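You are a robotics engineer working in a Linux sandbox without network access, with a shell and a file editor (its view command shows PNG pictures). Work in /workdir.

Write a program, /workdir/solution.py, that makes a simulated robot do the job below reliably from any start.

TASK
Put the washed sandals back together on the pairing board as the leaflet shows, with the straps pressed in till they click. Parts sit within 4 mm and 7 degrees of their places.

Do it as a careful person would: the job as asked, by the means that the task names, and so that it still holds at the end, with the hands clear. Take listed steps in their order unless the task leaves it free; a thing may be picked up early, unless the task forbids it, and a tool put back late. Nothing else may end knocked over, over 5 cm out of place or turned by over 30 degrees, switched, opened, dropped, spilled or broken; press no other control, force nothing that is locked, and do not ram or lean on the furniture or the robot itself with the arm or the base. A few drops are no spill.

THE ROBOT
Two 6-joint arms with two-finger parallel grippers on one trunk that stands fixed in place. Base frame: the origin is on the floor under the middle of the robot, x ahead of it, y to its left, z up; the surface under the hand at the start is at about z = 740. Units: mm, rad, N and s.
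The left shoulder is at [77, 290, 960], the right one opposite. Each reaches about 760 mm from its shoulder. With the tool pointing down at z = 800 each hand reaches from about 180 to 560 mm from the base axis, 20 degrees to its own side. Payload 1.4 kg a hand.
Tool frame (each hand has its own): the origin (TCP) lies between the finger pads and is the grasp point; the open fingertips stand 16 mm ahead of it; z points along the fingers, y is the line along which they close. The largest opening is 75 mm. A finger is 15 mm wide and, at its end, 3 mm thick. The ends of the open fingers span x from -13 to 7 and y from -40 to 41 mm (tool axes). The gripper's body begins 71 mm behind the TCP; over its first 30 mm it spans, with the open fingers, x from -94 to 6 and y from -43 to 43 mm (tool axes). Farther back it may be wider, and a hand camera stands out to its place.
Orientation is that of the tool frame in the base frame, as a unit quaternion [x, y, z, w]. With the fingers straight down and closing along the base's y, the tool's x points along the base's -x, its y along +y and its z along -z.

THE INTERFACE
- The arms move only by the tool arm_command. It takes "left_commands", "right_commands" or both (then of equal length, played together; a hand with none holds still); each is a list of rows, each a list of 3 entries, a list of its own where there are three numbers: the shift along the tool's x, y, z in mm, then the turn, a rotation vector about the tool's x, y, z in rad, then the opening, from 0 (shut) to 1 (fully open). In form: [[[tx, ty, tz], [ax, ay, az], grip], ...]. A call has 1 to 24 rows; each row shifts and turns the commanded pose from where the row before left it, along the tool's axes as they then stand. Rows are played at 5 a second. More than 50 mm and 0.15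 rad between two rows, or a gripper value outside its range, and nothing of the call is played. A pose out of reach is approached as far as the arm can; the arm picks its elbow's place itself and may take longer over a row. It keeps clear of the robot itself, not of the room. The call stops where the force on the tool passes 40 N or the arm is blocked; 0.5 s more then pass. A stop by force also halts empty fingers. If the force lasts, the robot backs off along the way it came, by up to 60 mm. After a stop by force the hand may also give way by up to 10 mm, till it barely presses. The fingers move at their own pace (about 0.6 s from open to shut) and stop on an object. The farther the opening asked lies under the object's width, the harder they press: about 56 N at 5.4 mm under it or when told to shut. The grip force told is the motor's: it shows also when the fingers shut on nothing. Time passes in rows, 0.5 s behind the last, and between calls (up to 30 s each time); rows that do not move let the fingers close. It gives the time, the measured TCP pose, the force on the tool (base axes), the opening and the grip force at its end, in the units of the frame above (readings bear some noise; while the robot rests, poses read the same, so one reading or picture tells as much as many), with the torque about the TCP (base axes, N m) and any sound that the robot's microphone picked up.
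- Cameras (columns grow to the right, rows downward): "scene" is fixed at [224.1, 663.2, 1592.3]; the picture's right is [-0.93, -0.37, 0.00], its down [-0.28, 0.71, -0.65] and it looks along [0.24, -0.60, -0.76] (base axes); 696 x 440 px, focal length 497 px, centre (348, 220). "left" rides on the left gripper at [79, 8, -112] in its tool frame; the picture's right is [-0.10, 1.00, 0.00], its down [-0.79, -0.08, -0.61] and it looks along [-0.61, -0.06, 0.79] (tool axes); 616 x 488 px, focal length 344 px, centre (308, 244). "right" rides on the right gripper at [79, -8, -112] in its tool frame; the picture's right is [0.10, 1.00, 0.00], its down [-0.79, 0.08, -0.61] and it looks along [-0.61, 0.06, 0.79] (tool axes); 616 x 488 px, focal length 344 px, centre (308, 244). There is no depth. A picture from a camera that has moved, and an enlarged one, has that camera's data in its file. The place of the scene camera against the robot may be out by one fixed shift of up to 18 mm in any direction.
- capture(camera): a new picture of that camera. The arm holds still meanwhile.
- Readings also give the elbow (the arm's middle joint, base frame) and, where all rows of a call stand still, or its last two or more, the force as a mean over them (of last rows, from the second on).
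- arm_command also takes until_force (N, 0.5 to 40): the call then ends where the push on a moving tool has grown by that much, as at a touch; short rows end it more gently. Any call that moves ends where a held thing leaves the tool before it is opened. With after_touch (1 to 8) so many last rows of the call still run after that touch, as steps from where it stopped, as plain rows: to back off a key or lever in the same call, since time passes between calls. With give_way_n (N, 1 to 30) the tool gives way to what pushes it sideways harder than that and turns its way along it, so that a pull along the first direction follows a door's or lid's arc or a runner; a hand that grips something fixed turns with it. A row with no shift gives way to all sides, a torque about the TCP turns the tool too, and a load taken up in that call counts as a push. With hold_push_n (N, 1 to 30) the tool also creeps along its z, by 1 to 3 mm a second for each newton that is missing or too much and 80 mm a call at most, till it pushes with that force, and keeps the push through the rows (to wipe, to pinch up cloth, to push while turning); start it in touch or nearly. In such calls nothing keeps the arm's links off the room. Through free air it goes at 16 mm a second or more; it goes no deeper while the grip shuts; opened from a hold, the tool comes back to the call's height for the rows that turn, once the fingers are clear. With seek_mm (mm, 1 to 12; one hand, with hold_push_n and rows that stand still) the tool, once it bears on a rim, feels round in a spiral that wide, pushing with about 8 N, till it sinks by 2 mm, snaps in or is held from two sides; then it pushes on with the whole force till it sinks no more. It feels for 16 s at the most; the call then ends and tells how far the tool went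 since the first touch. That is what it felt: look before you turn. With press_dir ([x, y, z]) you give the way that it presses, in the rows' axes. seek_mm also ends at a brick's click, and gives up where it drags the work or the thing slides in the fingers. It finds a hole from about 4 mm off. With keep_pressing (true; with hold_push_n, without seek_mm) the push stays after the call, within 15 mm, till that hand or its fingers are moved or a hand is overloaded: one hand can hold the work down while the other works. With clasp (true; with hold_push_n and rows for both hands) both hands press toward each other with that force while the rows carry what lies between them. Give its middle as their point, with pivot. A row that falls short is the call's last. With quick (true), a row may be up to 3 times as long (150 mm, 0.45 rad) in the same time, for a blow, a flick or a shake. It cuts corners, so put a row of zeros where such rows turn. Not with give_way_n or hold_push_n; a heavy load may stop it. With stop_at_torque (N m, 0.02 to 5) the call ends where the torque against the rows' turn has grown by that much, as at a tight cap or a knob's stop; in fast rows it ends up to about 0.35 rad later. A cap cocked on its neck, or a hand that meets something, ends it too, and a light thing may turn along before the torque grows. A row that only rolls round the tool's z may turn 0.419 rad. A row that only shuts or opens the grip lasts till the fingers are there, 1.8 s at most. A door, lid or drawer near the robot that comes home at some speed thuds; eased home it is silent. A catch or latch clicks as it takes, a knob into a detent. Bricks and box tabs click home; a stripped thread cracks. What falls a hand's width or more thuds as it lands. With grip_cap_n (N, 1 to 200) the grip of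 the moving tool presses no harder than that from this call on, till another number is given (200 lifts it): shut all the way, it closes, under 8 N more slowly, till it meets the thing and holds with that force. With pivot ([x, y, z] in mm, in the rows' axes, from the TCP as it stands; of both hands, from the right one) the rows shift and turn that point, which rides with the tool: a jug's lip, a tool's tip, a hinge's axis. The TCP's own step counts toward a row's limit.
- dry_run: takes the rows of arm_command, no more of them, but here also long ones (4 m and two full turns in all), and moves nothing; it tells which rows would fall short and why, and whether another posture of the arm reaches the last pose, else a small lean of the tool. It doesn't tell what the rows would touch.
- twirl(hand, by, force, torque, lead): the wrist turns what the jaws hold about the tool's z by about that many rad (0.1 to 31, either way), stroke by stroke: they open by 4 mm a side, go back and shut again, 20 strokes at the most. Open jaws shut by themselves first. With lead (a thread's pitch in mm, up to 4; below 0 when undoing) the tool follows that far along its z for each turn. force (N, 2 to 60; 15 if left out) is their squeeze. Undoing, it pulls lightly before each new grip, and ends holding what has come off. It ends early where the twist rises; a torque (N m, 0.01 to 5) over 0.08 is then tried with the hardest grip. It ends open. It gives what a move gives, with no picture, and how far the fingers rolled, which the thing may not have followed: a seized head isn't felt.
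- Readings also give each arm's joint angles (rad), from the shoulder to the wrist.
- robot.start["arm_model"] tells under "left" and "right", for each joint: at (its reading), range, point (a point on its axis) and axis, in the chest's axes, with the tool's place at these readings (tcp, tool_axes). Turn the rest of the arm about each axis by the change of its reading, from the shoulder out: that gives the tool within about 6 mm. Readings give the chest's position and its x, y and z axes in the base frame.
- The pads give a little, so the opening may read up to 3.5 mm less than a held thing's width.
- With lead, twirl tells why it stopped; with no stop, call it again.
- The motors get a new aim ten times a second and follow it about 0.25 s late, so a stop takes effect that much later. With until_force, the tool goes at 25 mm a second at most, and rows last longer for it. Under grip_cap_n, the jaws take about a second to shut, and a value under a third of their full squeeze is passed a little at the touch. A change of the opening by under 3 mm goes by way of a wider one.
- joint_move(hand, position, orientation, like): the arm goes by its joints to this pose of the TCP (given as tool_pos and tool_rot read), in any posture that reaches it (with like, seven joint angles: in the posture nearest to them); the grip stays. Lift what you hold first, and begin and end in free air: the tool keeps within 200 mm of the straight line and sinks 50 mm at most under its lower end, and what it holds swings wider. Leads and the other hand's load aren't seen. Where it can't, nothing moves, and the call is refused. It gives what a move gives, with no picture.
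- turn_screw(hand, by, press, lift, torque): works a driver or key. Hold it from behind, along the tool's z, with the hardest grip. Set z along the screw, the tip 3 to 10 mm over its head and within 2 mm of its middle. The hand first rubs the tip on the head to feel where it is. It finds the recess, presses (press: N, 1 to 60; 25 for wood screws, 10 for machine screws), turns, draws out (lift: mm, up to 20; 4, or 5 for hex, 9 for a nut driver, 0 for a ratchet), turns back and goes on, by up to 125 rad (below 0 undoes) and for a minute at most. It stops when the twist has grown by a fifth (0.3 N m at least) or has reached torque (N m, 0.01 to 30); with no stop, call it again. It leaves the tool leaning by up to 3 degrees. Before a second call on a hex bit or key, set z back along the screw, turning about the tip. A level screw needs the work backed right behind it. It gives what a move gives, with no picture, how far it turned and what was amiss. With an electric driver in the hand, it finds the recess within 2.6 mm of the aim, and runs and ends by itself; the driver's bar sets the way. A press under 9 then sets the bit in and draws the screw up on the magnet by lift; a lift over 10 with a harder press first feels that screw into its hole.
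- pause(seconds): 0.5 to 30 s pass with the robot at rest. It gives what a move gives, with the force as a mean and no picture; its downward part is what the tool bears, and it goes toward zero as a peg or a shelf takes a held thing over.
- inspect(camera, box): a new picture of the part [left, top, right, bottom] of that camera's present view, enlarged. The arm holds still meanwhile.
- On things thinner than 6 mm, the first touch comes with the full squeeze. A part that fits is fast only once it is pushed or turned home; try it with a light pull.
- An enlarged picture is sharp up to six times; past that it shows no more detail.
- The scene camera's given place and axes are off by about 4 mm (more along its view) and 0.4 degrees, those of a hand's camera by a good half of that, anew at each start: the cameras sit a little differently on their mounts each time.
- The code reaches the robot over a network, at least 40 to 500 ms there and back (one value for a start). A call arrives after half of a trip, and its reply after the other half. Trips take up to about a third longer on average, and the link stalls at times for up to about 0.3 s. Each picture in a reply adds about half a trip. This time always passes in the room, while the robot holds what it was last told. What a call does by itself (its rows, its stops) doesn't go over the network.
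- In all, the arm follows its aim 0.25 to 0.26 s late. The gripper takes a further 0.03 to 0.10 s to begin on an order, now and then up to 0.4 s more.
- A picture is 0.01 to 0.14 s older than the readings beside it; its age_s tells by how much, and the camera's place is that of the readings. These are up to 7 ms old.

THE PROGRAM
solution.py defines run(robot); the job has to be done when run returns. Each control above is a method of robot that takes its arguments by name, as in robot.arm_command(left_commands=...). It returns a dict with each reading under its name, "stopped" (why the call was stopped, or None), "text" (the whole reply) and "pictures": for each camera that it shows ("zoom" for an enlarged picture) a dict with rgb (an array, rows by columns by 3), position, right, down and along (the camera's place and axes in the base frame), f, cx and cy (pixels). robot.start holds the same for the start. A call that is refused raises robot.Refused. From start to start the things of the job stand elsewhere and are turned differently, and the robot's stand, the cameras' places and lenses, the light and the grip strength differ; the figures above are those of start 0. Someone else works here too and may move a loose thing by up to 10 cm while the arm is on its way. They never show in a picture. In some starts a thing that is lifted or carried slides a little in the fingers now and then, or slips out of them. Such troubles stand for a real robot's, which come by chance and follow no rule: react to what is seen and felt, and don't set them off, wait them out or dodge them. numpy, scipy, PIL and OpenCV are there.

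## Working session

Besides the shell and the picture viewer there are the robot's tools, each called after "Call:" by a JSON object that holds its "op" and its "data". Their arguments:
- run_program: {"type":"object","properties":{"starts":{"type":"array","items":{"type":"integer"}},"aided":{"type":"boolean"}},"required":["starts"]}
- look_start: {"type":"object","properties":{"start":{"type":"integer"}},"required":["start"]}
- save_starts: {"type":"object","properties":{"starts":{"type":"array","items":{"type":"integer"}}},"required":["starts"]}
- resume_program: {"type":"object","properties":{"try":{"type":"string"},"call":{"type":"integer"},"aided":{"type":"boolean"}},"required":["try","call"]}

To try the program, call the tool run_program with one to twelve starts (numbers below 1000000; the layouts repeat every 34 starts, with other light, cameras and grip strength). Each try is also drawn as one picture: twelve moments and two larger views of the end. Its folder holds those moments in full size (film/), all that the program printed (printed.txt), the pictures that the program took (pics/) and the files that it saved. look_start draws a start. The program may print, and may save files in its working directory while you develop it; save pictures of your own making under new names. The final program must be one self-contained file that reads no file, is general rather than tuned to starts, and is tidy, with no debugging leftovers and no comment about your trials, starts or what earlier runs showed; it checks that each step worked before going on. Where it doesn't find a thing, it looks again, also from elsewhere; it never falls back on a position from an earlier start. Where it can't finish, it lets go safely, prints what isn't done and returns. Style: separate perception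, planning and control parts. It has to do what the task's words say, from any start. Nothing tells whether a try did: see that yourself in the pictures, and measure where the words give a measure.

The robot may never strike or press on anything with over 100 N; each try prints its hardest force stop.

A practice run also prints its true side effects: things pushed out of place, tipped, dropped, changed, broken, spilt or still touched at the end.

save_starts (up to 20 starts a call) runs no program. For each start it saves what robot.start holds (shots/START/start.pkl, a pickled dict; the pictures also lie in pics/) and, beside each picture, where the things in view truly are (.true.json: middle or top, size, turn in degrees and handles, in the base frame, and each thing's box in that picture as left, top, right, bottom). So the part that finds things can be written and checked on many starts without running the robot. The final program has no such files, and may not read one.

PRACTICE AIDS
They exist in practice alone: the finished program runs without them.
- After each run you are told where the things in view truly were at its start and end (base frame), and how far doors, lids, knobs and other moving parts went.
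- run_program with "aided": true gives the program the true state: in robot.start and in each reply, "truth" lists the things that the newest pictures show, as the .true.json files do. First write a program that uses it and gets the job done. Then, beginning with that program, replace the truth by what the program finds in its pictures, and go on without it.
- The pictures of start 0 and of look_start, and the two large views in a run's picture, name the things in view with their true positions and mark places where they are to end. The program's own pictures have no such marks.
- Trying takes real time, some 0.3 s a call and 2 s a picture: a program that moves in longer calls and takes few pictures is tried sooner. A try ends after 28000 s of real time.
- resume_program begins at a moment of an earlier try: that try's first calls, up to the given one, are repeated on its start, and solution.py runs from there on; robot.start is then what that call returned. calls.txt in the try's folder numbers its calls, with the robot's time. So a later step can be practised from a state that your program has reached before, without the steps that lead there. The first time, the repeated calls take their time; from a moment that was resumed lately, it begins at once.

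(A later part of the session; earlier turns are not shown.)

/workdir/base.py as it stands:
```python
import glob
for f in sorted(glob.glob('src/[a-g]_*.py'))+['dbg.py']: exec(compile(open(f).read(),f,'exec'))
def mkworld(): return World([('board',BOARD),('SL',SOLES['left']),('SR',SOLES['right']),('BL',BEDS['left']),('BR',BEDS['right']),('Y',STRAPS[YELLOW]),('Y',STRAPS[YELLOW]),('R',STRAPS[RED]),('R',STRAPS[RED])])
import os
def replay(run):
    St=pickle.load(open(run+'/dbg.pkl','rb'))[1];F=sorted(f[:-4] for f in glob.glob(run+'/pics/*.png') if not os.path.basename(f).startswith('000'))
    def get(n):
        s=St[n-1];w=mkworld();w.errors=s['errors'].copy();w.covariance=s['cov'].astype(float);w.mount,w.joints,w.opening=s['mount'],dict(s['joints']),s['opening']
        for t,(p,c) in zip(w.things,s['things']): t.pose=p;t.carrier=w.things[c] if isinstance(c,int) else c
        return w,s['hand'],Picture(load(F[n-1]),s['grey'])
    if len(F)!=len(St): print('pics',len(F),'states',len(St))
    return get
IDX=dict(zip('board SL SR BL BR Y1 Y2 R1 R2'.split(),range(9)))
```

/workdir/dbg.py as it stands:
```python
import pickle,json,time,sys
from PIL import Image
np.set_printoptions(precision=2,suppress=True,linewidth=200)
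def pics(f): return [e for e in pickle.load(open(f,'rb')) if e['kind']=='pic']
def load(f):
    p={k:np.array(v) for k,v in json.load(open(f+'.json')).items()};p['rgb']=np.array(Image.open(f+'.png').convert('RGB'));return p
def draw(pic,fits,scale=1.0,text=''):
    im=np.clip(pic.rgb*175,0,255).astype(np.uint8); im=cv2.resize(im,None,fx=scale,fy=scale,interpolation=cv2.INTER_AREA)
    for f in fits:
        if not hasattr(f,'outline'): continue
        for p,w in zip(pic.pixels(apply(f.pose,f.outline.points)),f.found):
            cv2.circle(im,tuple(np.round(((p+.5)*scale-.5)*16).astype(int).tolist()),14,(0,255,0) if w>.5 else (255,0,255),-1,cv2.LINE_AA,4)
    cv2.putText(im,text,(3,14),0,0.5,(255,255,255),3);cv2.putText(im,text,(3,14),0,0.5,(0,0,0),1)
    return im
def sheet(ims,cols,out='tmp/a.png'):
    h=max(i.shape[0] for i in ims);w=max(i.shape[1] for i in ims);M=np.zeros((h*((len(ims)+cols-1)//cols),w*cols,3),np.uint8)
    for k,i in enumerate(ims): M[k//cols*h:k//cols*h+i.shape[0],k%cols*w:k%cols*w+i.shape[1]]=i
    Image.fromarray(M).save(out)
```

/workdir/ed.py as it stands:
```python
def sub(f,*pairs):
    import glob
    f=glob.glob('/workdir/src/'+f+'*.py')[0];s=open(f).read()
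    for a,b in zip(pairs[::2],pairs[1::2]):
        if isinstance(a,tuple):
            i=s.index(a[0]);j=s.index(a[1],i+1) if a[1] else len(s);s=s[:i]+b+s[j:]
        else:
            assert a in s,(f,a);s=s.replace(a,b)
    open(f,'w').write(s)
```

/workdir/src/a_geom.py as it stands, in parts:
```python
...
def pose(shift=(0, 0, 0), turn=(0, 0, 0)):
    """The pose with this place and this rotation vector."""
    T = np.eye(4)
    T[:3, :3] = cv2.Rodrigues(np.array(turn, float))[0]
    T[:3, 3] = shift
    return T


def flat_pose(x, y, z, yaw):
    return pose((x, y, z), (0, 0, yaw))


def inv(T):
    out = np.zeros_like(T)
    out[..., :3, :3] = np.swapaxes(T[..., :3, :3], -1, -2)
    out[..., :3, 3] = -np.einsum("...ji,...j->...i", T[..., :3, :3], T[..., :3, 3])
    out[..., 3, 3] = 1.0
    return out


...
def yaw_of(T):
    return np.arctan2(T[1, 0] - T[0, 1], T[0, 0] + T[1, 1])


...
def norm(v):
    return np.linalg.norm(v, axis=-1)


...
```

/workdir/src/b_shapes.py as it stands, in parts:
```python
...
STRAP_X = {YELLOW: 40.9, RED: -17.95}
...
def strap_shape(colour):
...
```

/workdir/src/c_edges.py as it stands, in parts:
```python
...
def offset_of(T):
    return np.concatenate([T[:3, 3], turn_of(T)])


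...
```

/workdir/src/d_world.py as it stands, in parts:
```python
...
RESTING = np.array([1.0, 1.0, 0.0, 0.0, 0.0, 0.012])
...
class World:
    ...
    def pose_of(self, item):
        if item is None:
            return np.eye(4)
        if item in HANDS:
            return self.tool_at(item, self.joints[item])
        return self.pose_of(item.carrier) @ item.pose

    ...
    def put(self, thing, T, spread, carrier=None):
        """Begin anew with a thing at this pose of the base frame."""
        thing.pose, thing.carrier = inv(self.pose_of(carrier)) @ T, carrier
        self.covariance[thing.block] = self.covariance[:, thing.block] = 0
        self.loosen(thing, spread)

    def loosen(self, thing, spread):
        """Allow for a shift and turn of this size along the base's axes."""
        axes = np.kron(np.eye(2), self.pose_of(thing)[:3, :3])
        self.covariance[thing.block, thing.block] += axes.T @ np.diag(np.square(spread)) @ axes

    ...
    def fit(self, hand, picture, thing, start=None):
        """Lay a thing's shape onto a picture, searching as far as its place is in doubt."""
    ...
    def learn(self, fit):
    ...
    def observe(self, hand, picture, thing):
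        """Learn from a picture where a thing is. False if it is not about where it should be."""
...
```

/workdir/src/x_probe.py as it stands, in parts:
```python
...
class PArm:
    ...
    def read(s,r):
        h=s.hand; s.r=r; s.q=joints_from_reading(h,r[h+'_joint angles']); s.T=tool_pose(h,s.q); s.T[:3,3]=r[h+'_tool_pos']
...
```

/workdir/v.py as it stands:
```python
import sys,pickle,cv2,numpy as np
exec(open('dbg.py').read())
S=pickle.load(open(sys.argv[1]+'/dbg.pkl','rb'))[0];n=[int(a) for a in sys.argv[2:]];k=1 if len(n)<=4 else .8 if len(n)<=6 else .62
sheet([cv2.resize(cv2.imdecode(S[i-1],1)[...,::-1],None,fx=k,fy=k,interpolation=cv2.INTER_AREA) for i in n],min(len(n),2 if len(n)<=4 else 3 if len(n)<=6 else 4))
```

```bash
cd /workdir && for r in 015_start13 015_start23; do grep -e PICK -e RESULT -e PRESS -e heard -e PUT_IN -e MISHAP -e '      p' runs/$r/log.txt | awk '/      p/{p=$2;next}{print p,$0}' | cut -c1-130 | sed 's/aimed \[[^]]*\]//' | sed 's/\] \[.*/]/' | tail -n +5 | grep -v -e "PRESS 3" -e "PRESS 15" | head -64; done
```

```text
p22  143 PICK Y2 left cost 0.7 final 1 at [-0.2 -1.5 45.7] lean -14 cant -5 from [349.2 150.2 740. ] 127 to [554.5 104.2 761.5] -0
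p23  159 MISHAP it is not where it was seen before
p23  159 PICK Y2 left cost 0.8 final 1 at [-0.1  2.7 44.1] lean 28 cant 5 from [336.  196.7 740. ] 134 to [554.5 104.1 761.5] -0
p32  212 RESULT  got [ 5.5 -0.3 10.9  0.8 -0.6  0.4]
p37  234 RESULT  got [ 4.9 -0.2 11.7 -0.1 -0.3  0.4]
p39  243 RESULT  got [ 3.1 -0.5 11.7  0.  -0.2  0.2]
p41  252 RESULT  got [ 1.8 -1.1 11.8 -0.1 -0.1  0. ]
p45  270 RESULT  got [ 1.6 -1.  11.7  0.  -0.3 -0.1]
p50  292 RESULT  got [ 1.9 -0.5 11.8 -0.1 -0.2  0.1]
p55  315 RESULT  got [ 2.9 -0.6 12.  -0.4 -0.7  0.6]
p60  337 RESULT  got [ 2.  -0.5 11.7 -0.  -0.5  0.3]
p62  342 PRESS 6 [ 2.2 -0.5 11.7 -0.1 -0.8  0.5]
p62  345    TOLD left None ['heard: snap']
p63  345 PRESS 10 [ 0.7  1.4  0.9  0.7 -0.5  0.6]
p65  356 PUT_IN left toe strap True drag [ 5.2 23.2 13.8 10.3 14.1  7.7] sag [-1.3 -3.   0.9 -3.5 -1.4 -4.3]
p65  356 PICK Y1 right cost 1.1 final 1 at [-0.   2.8 43.1] lean 49 cant 0 from [ 354.6 -100.7  740. ] 85 to [553.4 -10.5 762.4] 1
p75  419 RESULT  got [ 2.2  3.2 10.3 -1.  -0.2 -0.3]
p79  437 RESULT  got [ 0.9  3.  11.1 -0.  -0.  -0.5]
p81  445 RESULT  got [ 2.1  2.8 11.3  0.4 -0.3 -0.4]
p83  454 RESULT  got [ 1.2  2.2 10.8 -0.1 -0.  -0.4]
p87  472 RESULT  got [ 1.5  2.  11.2  0.3  0.1 -0.4]
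p92  494 RESULT  got [ 0.4  1.2 11.3  0.6  0.1 -0.1]
p97  517 RESULT  got [-3.5  0.2 11.   0.5  1.4 -0.5]
p102  540 RESULT  got [ 4.   1.9 11.2  0.2 -0.9 -0.5]
p104  545 PRESS 6 [ 4.3  1.9 10.9 -0.2 -1.1 -0.6]
p105  547 PRESS 10 [ 4.1  2.3 10.  -0.9 -1.2 -0.4]
p107  557 PUT_IN right toe strap False drag [ 3.8 20.  21.1 16.1 13.4  8.5] sag [-1.9 -7.6 -1.3  3.1  2.7 -1.1]
p107  557 PICK Y1 right cost 1.3 final 1 at [ 0.   2.8 43.4] lean 41 cant -6 from [557.6  -9.9 769. ] 178 to [552.4 -11.6 762.2] 1
p118  610 RESULT  got [ 0.5 -1.3  1.9  0.4 -0.1  0.1]
p119  615    TOLD right None ['heard: snap']
p120  615 PRESS 6 [ 0.2 -1.2  0.5 -0.7 -0.2  0.1]
p121  618 PRESS 10 [ 0.2 -1.5  0.4 -1.1 -0.2  0.2]
p123  628 PUT_IN right toe strap True drag [ 3.3 28.9 20.9 10.1 13.5  9. ] sag [ -2.5 -13.4   4.1   2.4   3.9  -2.1]
p123  628 PICK R1 left cost 0.5 final 1 at [-0.   2.8 59.7] lean 35 cant 0 from [651.3 317.4 740. ] 104 to [494.2 104.1 761.8] -1
p134  699 RESULT  got [-4.3 -0.7 11.6 -0.8  0.4 -0.2]
p139  722 RESULT  got [-2.4  0.1 11.4 -0.8  0.1  0.3]
p144  744 RESULT  got [-0.1  0.4  2.5 -0.  -0.1  0.1]
p144  747    TOLD left None ['heard: snap']
p146  750 PRESS 6 [-0.1  1.   1.5 -0.  -0.2  0.1]
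p147  752 PRESS 10 [-0.1  1.   1.6 -0.  -0.3  0.1]
p149  763 PUT_IN left instep strap True drag [ 3.5 26.3 14.3 10.3 13.5  5.9] sag [-3.  -8.2 -3.5 -1.  -2.  -4.7]
p149  763 PICK R2 right cost 4.5 final 1 at [-0.3 -2.7 60. ] lean 28 cant -22 from [ 670.9 -228.3  740. ] -6 to [493.9 -12.2 762.3
p153  793 MISHAP it is not between the fingers
p153  793 MISHAP it is out of reach
p153  793 MISHAP it is out of reach
p153  793 MISHAP it is out of reach
p153  793 MISHAP it is out of reach
p153  793 MISHAP it is out of reach
p153  793 MISHAP it is out of reach
p153  793 MISHAP it is out of reach
p20  123 PICK Y2 left cost 2.2 final 1 at [ 0.6  1.5 45.6] lean -14 cant -15 from [403.2  80.2 740. ] 160 to [607.2 105.4 761.9] 1
p29  169 RESULT  got [ 5.7 -1.2 11.6 -0.8 -1.  -0.5]
p32  181 RESULT  got [ 3.8 -0.5 11.5  0.1 -0.1 -0.3]
p37  202 RESULT  got [ 4.  -0.4 11.7 -0.1 -0.6  0. ]
p42  223 RESULT  got [ 3.4 -1.7 11.1 -0.6 -0.8 -0.3]
p46  243    TOLD left None ['heard: snap']
p47  243 RESULT  got [ 0.1 -0.1  0.1 -0.2 -0.1 -0.4]
p49  248 PRESS 6 [ 0.1 -0.1  0.2  0.3 -0.2 -0.3]
p50  250 PRESS 10 [ 0.1 -0.1  0.1  0.2 -0.3 -0.4]
p52  259 PUT_IN left toe strap True drag [ 5.7 25.1 16.7 13.2 12.5  9.1] sag [ 0.6 -2.9  5.8 -8.2 -2.7  0.8]
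p52  259 PICK Y1 right cost 2.7 final 1 at [-0.1  2.8 43.1] lean 49 cant -15 from [424.9 -51.8 740. ] 169 to [608.3 -11.  761.8] 1
p62  313 RESULT  got [ 2.2  4.3 10.5 -0.6  0.1 -0.8]
p64  321 RESULT  got [ 1.8  4.6 10.6 -0.3 -0.1 -0.5]
p69  342 RESULT  got [ 0.6  2.8 11.  -0.   0.1 -0.3]
p74  363 RESULT  got [ 2.1  2.3 10.3 -0.9 -0.  -0.6]
p77  375 RESULT  got [ 2.3  1.  11.   0.2 -0.3 -0.3]
p82  396 RESULT  got [ 1.2 -0.9  8.1 -0.1  0.2 -0.6]
p84  404 RESULT  got [ 0.7 -1.1  1.  -0.2  0.1 -0.3]
p84  407    TOLD right None ['heard: snap']
p86  409 PRESS 6 [ 0.4 -1.5 -0.  -1.1 -0.1 -0.4]
p87  411 PRESS 10 [ 0.4 -1.5 -0.1 -1.2 -0.1 -0.3]
p87  415 MISHAP the right arm was stopped: stopped in row 6 (right hand): the arm was blocked; the commanded pose is now the measu
p90  441 PICK Y1 right cost 2.6 final 1 at [-0.   2.8 43.1] lean 53 cant -12 from [618.8 -22.1 751.3] 179 to [605.5 -17.8 761.5] 1
p92  458 MISHAP it is not between the fingers
p92  458 PICK Y1 right cost 2.4 final 1 at [-0.1  2.8 42.8] lean 56 cant -11 from [607.4 -15.6 759.8] 178 to [604.5 -15.7 761.6] 1
p94  465 MISHAP it is not between the fingers
p94  465 PICK Y1 right cost 2.8 final 1 at [-0.1  2.8 42.8] lean 56 cant -11 from [606.9 -17.8 759.3] 178 to [604.3 -15.3 761.7] 1
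p99  492 MISHAP the right sole is not seen
p100  511 PICK Y1 right cost 4.3 final 1 at [-0.3 -2.7 44.1] lean 28 cant -22 from [572.6 -64.3 740. ] 36 to [604.6 -15.6 761.7] -
p101  526 MISHAP it is not where it was seen before
p102  543 PICK Y1 right cost 4.3 final 1 at [-0.3 -2.7 44.1] lean 28 cant -22 from [570.4 -63.3 740. ] 39 to [604.5 -16.3 761.7] -
p103  558 MISHAP it is not where it was seen before
p108  600 PICK Y1 right cost 2.6 final 1 at [-0.  -2.8 43.4] lean 41 cant -21 from [559.4 -64.2 756.3] 30 to [604.9 -17.2 761.7] -
p109  610 MISHAP it is not where it was seen before
p111  632 PICK Y1 right cost 4.2 final 1 at [-0.1 -2.8 43.8] lean 33 cant -22 from [552.3 -63.2 761.1] 32 to [604.9 -17.9 761.8] -
p116  661 MISHAP the right sole is not seen
p116  662 PICK R1 left cost 0.9 final 1 at [-0.   2.8 59.4] lean 42 cant 0 from [643.9 442.3 740. ] 99 to [550.  100.2 762.3] -2
p127  722 RESULT  got [ 1.5 -4.8 11.1 -0.2 -0.4 -0.1]
p132  742 RESULT  got [ 0.4 -5.4 11.3 -0.6  0.  -0.4]
p135  754 RESULT  got [ 1.8 -2.8 11.7 -1.1 -0.3  0.5]
p137  762 RESULT  got [0.  1.  1.5 0.6 0.2 0. ]
p137  764    TOLD left None ['heard: snap', 'stops so far: 1']
p139  766 PRESS 6 [-0.1  1.9  0.4  1.6  0.   0.1]
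p140  768 PRESS 10 [-0.3  2.1  0.4  2.   0.1 -0.1]
p142  778 PUT_IN left instep strap False drag [ 5.7 20.5 21.  21.8 14.3  8.2] sag [ -1.1 -17.8  28.3 -12.7   1.7   0.3]
p142  778 PICK R1 left cost 0.9 final 1 at [-0.2 -1.5 61.7] lean -13 cant -5 from [549.3  97.  761.2] -1 to [548.7  98.9 762.3] -1
p147  805 MISHAP the left sole is not seen
p148  814 PICK R1 left cost 1.0 final 1 at [-0.2 -1.5 61.7] lean -16 cant -0 from [539.2  98.7 765.4] -2 to [548.9  99.2 762.3] -1
p152  838    TOLD left None ['heard: pop', 'stops so far: 1']
p152  841    TOLD left None ['heard: snap', 'stops so far: 1']
p154  844 MISHAP the left sole is not seen
p155  853 PICK R1 left cost 1.3 final 1 at [-0.1  2.7 60.1] lean 30 cant 5 from [543.2  99.2 763.5] -3 to [548.9  99.  762.3] -1
p159  874 MISHAP the left sole is not seen
p160  883 PICK R1 left cost 1.0 final 1 at [-0.   2.8 59.7] lean 38 cant 5 from [541.7  99.8 765.7] 9 to [548.9  99.1 762.3] -1
p161  892 MISHAP it is not where it was seen before
p163  905 MISHAP it is out of reach
p163  905 MISHAP it is out of reach
p163  905 MISHAP it is out of reach
p163  905 PICK R2 right cost 0.8 final 1 at [-0.   2.8 59.4] lean 42 cant 0 from [ 636.6 -348.7  740. ] 122 to [546.5 -16.1 761.8]
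p167  932    TOLD right None ['heard: pop', 'stops so far: 1']
p168  932 MISHAP the right sole is not seen
p169  948 PICK R1 right cost 4.0 final 0 at [14.7 -4.9 59.2] lean 36 cant 0 from [ 561.5 -318.3  753.8] -157 to [450.2 262.7 740. 
p178 1017 PICK R1 right cost 5.0 final 1 at [-0.4 -2.6 60.3] lean 28 cant -46 from [711.6 -65.3 732.4] 23 to [545.7 -15.8 761.9] -
p179 1032 MISHAP it is not where it was seen before
```

```bash
cd /workdir && cat > tmp/bias.py <<'E'
exec(open('base.py').read())
np.set_printoptions(precision=1,suppress=True,linewidth=200)
C=[('015_start13',[(37,'Y2','SL','lug'),(45,'Y2','SL','lug'),(63,'Y2','SL','in'),(79,'Y1','SR','lug'),(92,'Y1','SR','lug'),(120,'Y1','SR','in'),(139,'R1','SL','lug'),(146,'R1','SL','in')]),
('015_start23',[(32,'Y2','SL','lug'),(47,'Y2','SL','in'),(69,'Y1','SR','lug'),(77,'Y1','SR','lug'),(86,'Y1','SR','in'),(132,'R1','SL','lug'),(138,'R1','SL','in')])]
for run,L in C:
    get=replay('runs/'+run)
    for n,t,s,what in L:
        out=[]
        for bw,tw,pw in ((27.55,19.55,27.4),(28,20,28),(28,19.6,27.4)):
            BAND_WIDTH,TAB_WIDTH,PAD_SIZE=bw,tw,np.array([pw,21.9])
            w,hand,pic=get(n);T=w.things[IDX[t]];S=w.things[IDX[s]];col=T.kind.hue;T.kind.shape=strap_shape(col)
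            w.loosen(S,RESTING);w.observe(hand,pic,S)
            seat=w.pose_of(S)@pose((STRAP_X[col],0,5.6))
            P=w.pose_of(T);w.put(T,flat_pose(*P[:3,3],yaw_of(P)),np.array([3,3,3,.004,.01,.02]),hand)
            f=w.fit(hand,pic,T);w.learn(f)
            e=min([offset_of(inv(seat)@w.pose_of(T)@tw_) for tw_ in T.kind.twins],key=lambda o:norm(o[3:]))
            out.append('%-32s %.2f'%(e*[1,1,1,57,57,57],f.share))
        print(run[-2:],n,t,hand[0],what,*out,sep='\t')
E
python3 tmp/bias.py; python3 v.py runs/015_start13 45 92 120 146
```

```text
13	37	Y2	l	lug	[ 4.9 -0.1 11.7  0.1 -0.3  0.4]  0.92	[ 4.3 -1.1 11.3 -0.5 -0.  -0.2]  0.92	[ 4.8 -0.9 11.3 -0.3 -0.3  0.4]  0.93
13	45	Y2	l	lug	[ 1.6 -0.9 11.7  0.2 -0.3 -0.1]  0.92	[ 1.  -2.  11.3 -0.5 -0.1 -0.8]  0.91	[ 1.5 -1.8 11.2 -0.3 -0.3 -0.2]  0.91
13	63	Y2	l	in	[ 0.8  1.2  0.9  0.4 -0.5  0.6]  0.94	[ 0.3 -0.   0.4 -0.2 -0.3  0.2]  0.93	[ 0.6 -0.1  0.4 -0.2 -0.4  0.5]  0.98
13	79	Y1	r	lug	[ 0.9  2.9 11.  -0.2 -0.  -0.4]  0.89	[ 0.6  4.2 10.5  0.   0.1 -0.3]  0.87	[ 0.6  3.9 10.5 -0.1  0.1 -0.3]  0.89
13	92	Y1	r	lug	[ 0.4  0.8 11.  -0.2  0.  -0.1]  0.84	[ 0.2  2.1 10.5  0.1  0.1 -0. ]  0.88	[ 0.3  1.9 10.5 -0.1  0.  -0.1]  0.87
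13	120	Y1	r	in	[ 0.3 -1.2  0.7 -0.4 -0.2  0. ]  0.78	[ 0.1  0.1  0.1 -0.2 -0.2  0.1]  0.81	[-0.1  0.1  0.2 -0.1 -0.   0.4]  0.77
13	139	R1	l	lug	[-2.1  0.5 11.1  0.1 -0.1  0.7]  0.95	[-2.3 -0.9  9.7  0.1 -0.   0.5]  0.99	[-2.3 -0.8  9.8  0.2 -0.1  0.6]  0.95
13	146	R1	l	in	[ 0.2  1.2  1.4  0.3 -0.3  0.5]  0.89	[-0.1 -0.3  0.   0.2 -0.3  0.2]  0.97	[-0.1 -0.3  0.   0.2 -0.3  0.3]  0.92
23	32	Y2	l	lug	[ 3.8 -0.5 11.5  0.  -0.2 -0.3]  0.74	[ 4.1 -0.4 10.5 -0.3 -0.  -0.3]  0.77	[ 4.1 -0.5 10.4 -0.3 -0.  -0.3]  0.78
23	47	Y2	l	in	[ 0.1 -0.1  0.1 -0.1 -0.2 -0.4]  0.83	[ 0.2  0.1 -0.5 -0.1 -0.1 -0.1]  0.81	[ 0.2  0.1 -0.5 -0.1 -0.1 -0.1]  0.84
23	69	Y1	r	lug	[ 0.5  2.4 10.6 -0.8  0.2 -0.2]  0.87	[ 0.5  3.8 10.2 -0.5  0.1 -0.2]  0.91	[ 0.4  3.5 10.2 -0.7  0.1 -0.1]  0.89
23	77	Y1	r	lug	[ 2.2  0.5 10.5 -0.8 -0.2 -0.2]  0.73	[ 2.   2.  10.2 -0.5 -0.2 -0.1]  0.73	[ 2.   1.7 10.1 -0.6 -0.2 -0.1]  0.74
23	86	Y1	r	in	[ 0.5 -1.4  0.1 -0.9 -0.1 -0.4]  0.74	[ 0.3 -0.  -0.1 -0.7 -0.1 -0.3]  0.72	[ 0.3  0.  -0.1 -0.7 -0.  -0.3]  0.72
23	132	R1	l	lug	[ 0.4 -5.1 11.1  0.  -0.  -0.4]  0.96	[ 0.1 -6.5  9.8  0.1  0.  -0.8]  0.92	[ 0.1 -6.4 10.   0.   0.  -0.8]  0.95
23	138	R1	l	in	[0.1 1.1 0.8 0.3 0.1 0.5]        0.88	[-0.1 -0.4 -0.3  0.2  0.1  0.3]  0.92	[-0.2 -0.4 -0.2  0.2  0.1  0.3]  0.95
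```

View /workdir/tmp/a.png

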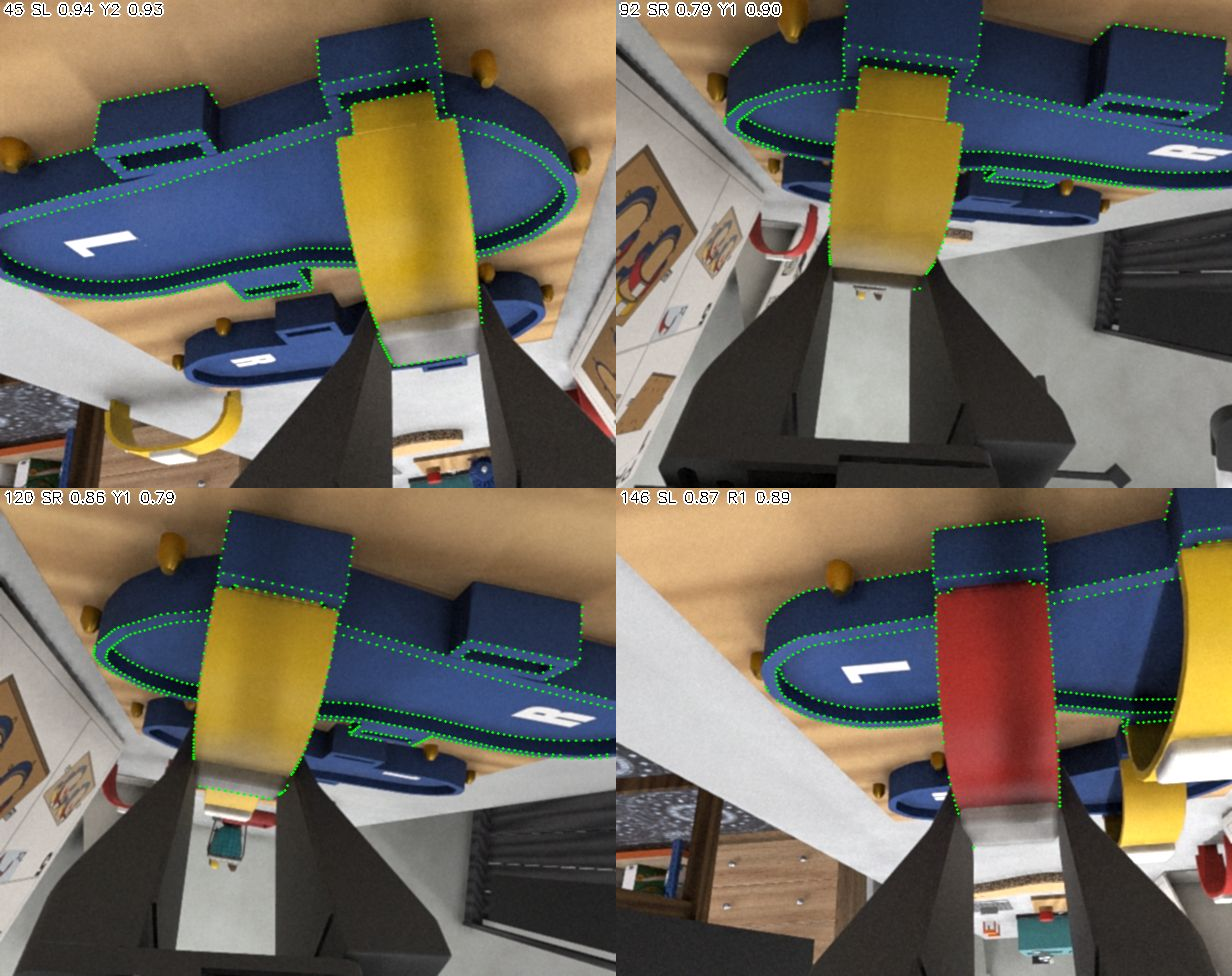

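```bash
cd /workdir && python3 -c "
from ed import sub
sub('b_','27.55, 3.45, 19.55, 3.25','27.95, 3.45, 19.9, 3.25','[27.4, 21.9]','[27.8, 21.9]')"; grep -A16 "763 PICK" runs/015_start13/log.txt | cut -c1-150; python3 v.py runs/015_start13 150 151 152 153
```

```text
 763 PICK R2 right cost 4.5 final 1 at [-0.3 -2.7 60. ] lean 28 cant -22 from [ 670.9 -228.3  740. ] -6 to [493.9 -12.2 762.3] -1
 780       p150 r R2 0.95/64 [-1.9 -0.5 -0.4 -0.3 -0.3  0.9] 
 780     misfit pick R2 [-1.4 -0.5  0.   0.   0.   0.3]
 784       p151 r R2 1.00/80 [ 8.4  1.5 -1.1  0.2 -0.   0.1] 
 789       p152 r R2 1.00/79 [12.4  5.  -0.6  0.2  0.1 -0.5] 
 793       p153 r R2 0.56/41 [10.3  2.1  2.2 -0.2 -2.   1.7] UNSEEN
 793 MISHAP it is not between the fingers
 793 MISHAP it is out of reach
 793 MISHAP it is out of reach
 793 MISHAP it is out of reach
 793 MISHAP it is out of reach
 793 MISHAP it is out of reach
 793 MISHAP it is out of reach
 793 MISHAP it is out of reach
 793 END pics 153 real 923 cpu 51
```

View /workdir/tmp/a.png

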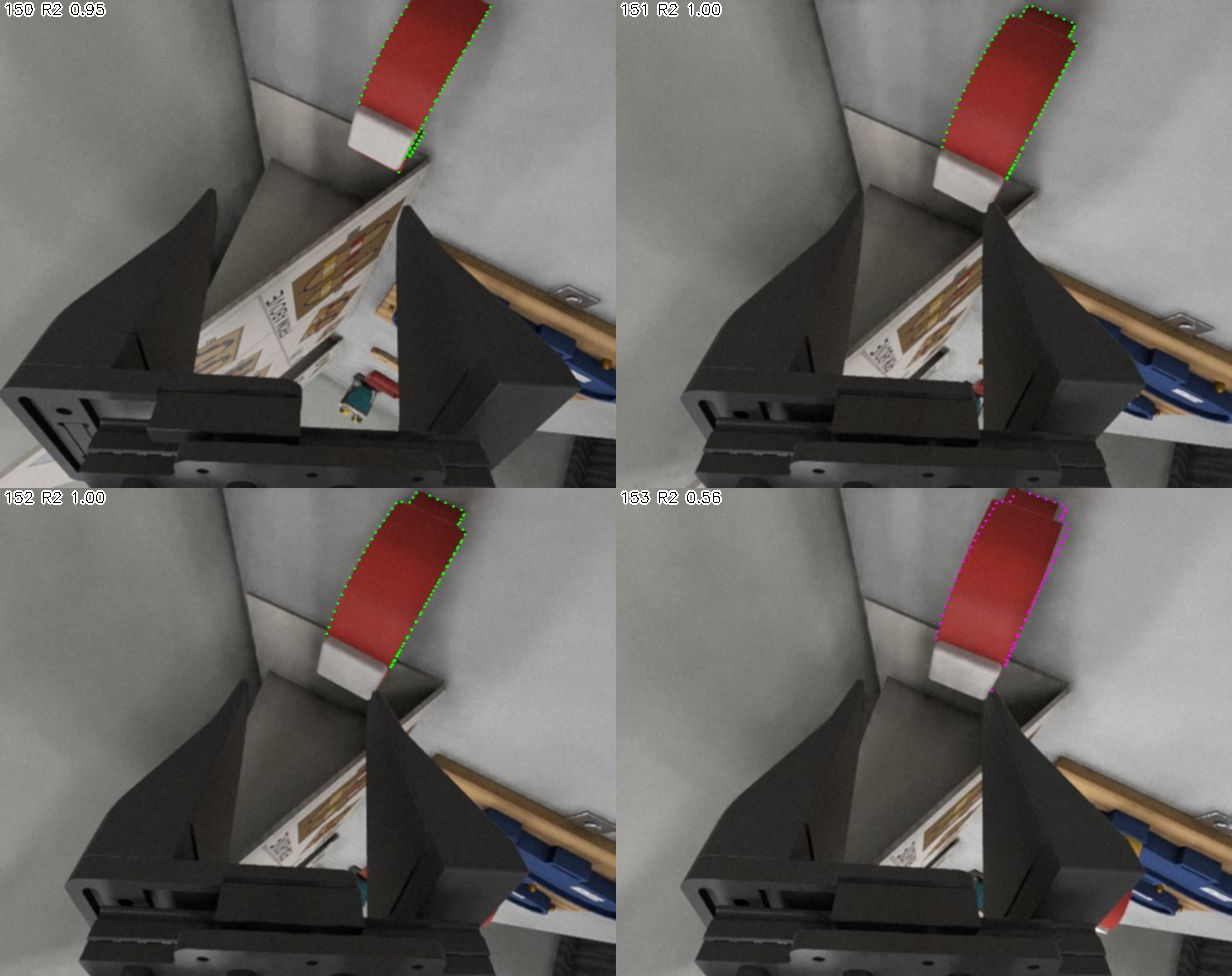

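```bash
cd /workdir && for r in 013_start0 014_start13 015_start13 015_start23; do grep -e PICK -e "in hand" runs/$r/log.txt | cut -c1-110 | head -16; done; cat plantest.py
```

```text
  48 PICK SL left cost 0.0 final 1 at [-48.    0.8  21.7] lean 0 cant 0 from [465.6 268.9 740. ] -2 to [513.9 
  74   in hand [ 1.2  0.3 -0.  -0.   0.1  0.3] width 54.2
 100 PICK SR right cost 0.5 final 1 at [-50.1  -0.6  22.8] lean 15 cant 0 from [ 448.3 -199.4  740. ] -14 to [
 120   in hand [ 2.1  0.4  0.5  0.1 -0.3  0.7] width 54.0
 151 PICK BL right cost 1.3 final 1 at [-41.4   1.3  21.3] lean 40 cant 0 from [ 467.1 -385.7  740. ] 21 to [5
 166   in hand [ 1.9  0.6 -0.1 -0.2 -0.3  0.6] width 44.2
 189 PICK BR left cost 5.3 final 0 at [-16.6  -3.3  21.6] lean 10 cant 0 from [499.9 412.3 740. ] -177 to [442
 218   in hand [ 1.4 -0.6  1.1 -1.3 -5.5 -0.5] width 45.8
 235 PICK BR left cost 0.4 final 1 at [-21.5  -3.   22. ] lean 25 cant 0 from [442.  295.3 740. ] 91 to [511.1
 256   in hand [ 0.2 -0.   2.   1.1  0.4  0. ] width 46.6
  42 PICK SL left cost 0.0 final 1 at [-48.7   0.7  22.1] lean 5 cant 0 from [467.5 265.4 740. ] -2 to [514.7 
  64   in hand [ 1.   0.3  1.   0.2 -0.2  0.3] width 54.2
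  90 PICK SR right cost 0.3 final 1 at [-49.4  -0.6  22.5] lean 10 cant 0 from [ 445.  -201.4  740. ] -14 to [
 111   in hand [ 1.2 -0.3  0.1  0.1  0.1 -0.2] width 54.0
 143 PICK Y2 left cost 0.7 final 1 at [-0.2 -1.5 45.7] lean -14 cant -5 from [349.2 150.2 740. ] 127 to [554.5
 159 PICK Y2 left cost 0.8 final 1 at [-0.1  2.7 44.1] lean 28 cant 5 from [336.  196.7 740. ] 134 to [554.5 1
 181   in hand [-0.1  1.9  0.5 -0.2  0.1 -0.3] width 27.1
 356 PICK Y1 right cost 1.1 final 1 at [-0.   2.8 43.1] lean 49 cant 0 from [ 354.6 -100.7  740. ] 85 to [553.
 388   in hand [-0.1  1.2  1.6  0.1 -0.7 -0.9] width 27.1
 557 PICK Y1 right cost 1.3 final 1 at [ 0.   2.8 43.4] lean 41 cant -6 from [557.6  -9.9 769. ] 178 to [552.4
 584   in hand [ 0.4  0.8  0.7  1.1 -0.7  0. ] width 27.1
 628 PICK R1 left cost 0.5 final 1 at [-0.   2.8 59.7] lean 35 cant 0 from [651.3 317.4 740. ] 104 to [494.2 1
 667   in hand [ 0.6  0.6  2.1 -0.3 -0.5  0.1] width 27.4
 763 PICK R2 right cost 4.5 final 1 at [-0.3 -2.7 60. ] lean 28 cant -22 from [ 670.9 -228.3  740. ] -6 to [49
  39 PICK SL left cost 0.1 final 1 at [-50.1   0.6  22.7] lean 15 cant 0 from [556.1 269.9 740. ] -14 to [566.
  61   in hand [-0.3  0.5  1.3 -0.   0.4  0.5] width 54.2
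  81 PICK SR right cost 0.4 final 1 at [-51.4  -0.5  22.9] lean 25 cant 0 from [ 465.8 -175.7  740. ] 0 to [56
 104   in hand [ 3.   0.1  0.5  0.  -0.3  0.6] width 54.0
 123 PICK Y2 left cost 2.2 final 1 at [ 0.6  1.5 45.6] lean -14 cant -15 from [403.2  80.2 740. ] 160 to [607.
 143   in hand [ 0.4 -0.   1.3  0.  -0.5 -0.6] width 27.4
 259 PICK Y1 right cost 2.7 final 1 at [-0.1  2.8 43.1] lean 49 cant -15 from [424.9 -51.8 740. ] 169 to [608.
 287   in hand [-0.3  0.5  1.4 -0.3  0.3 -0.7] width 27.4
 441 PICK Y1 right cost 2.6 final 1 at [-0.   2.8 43.1] lean 53 cant -12 from [618.8 -22.1 751.3] 179 to [605.
 458 PICK Y1 right cost 2.4 final 1 at [-0.1  2.8 42.8] lean 56 cant -11 from [607.4 -15.6 759.8] 178 to [604.
 465 PICK Y1 right cost 2.8 final 1 at [-0.1  2.8 42.8] lean 56 cant -11 from [606.9 -17.8 759.3] 178 to [604.
 481   in hand [-2.7  4.  -0.9 16.9  0.8 -4. ] width 27.4
 511 PICK Y1 right cost 4.3 final 1 at [-0.3 -2.7 44.1] lean 28 cant -22 from [572.6 -64.3 740. ] 36 to [604.6
 543 PICK Y1 right cost 4.3 final 1 at [-0.3 -2.7 44.1] lean 28 cant -22 from [570.4 -63.3 740. ] 39 to [604.5
 600 PICK Y1 right cost 2.6 final 1 at [-0.  -2.8 43.4] lean 41 cant -21 from [559.4 -64.2 756.3] 30 to [604.9
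 632 PICK Y1 right cost 4.2 final 1 at [-0.1 -2.8 43.8] lean 33 cant -22 from [552.3 -63.2 761.1] 32 to [604.9
for f in ('src/a_geom.py','src/b_shapes.py','src/c_edges.py','src/e_world.py','src/f_plan.py','dbg.py'): exec(open(f).read())
w=World([('board',BOARD),('SL',SOLES['left']),('SR',SOLES['right']),('BL',BEDS['left']),('BR',BEDS['right']),('Y',STRAPS[YELLOW]),('Y',STRAPS[YELLOW]),('R',STRAPS[RED]),('R',STRAPS[RED])])
T=w.things;rng=np.random.default_rng(0)
for bx in (460,510,560):
  for by in (0,50,100,-131):
    for t in T:t.pose=None
    w.put(T[0],flat_pose(bx,by,751.8,0),FREE);line='%d %d: '%(bx,by)
    for k in range(1,9):
        t=T[k];s=1 if k%2 else -1
        g=flat_pose(bx+[0,0,40.9,-18][(k-1)//2],by+58.2*s,751.8+[0,9.9,5.7,5.7][(k-1)//2],0)
        p=Planner(w,t,rng);G=t.kind.grasps
        c=np.array([p.grasp_costs(h,shifted(g,5*UP)[None],G)[0]+np.array([x[2] for x in G])/2 for h in HANDS])
        if k in (3,4): line+='(x%.1f)'%c[k%2].min()
        h,i=np.unravel_index(c.argmin(),c.shape);M=G[i][0]
        line+='%s %s %.1f l%d c%d | '%(t.name,HANDS[h][0],c.min(),np.degrees(np.arctan2(-M[2,0],-M[2,2])).round(),np.degrees(np.arcsin(M[2,1])).round())
        w.put(t,g,FREE)
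    print(line)grep: runs/013_start0/log.txt: No such file or directory
```

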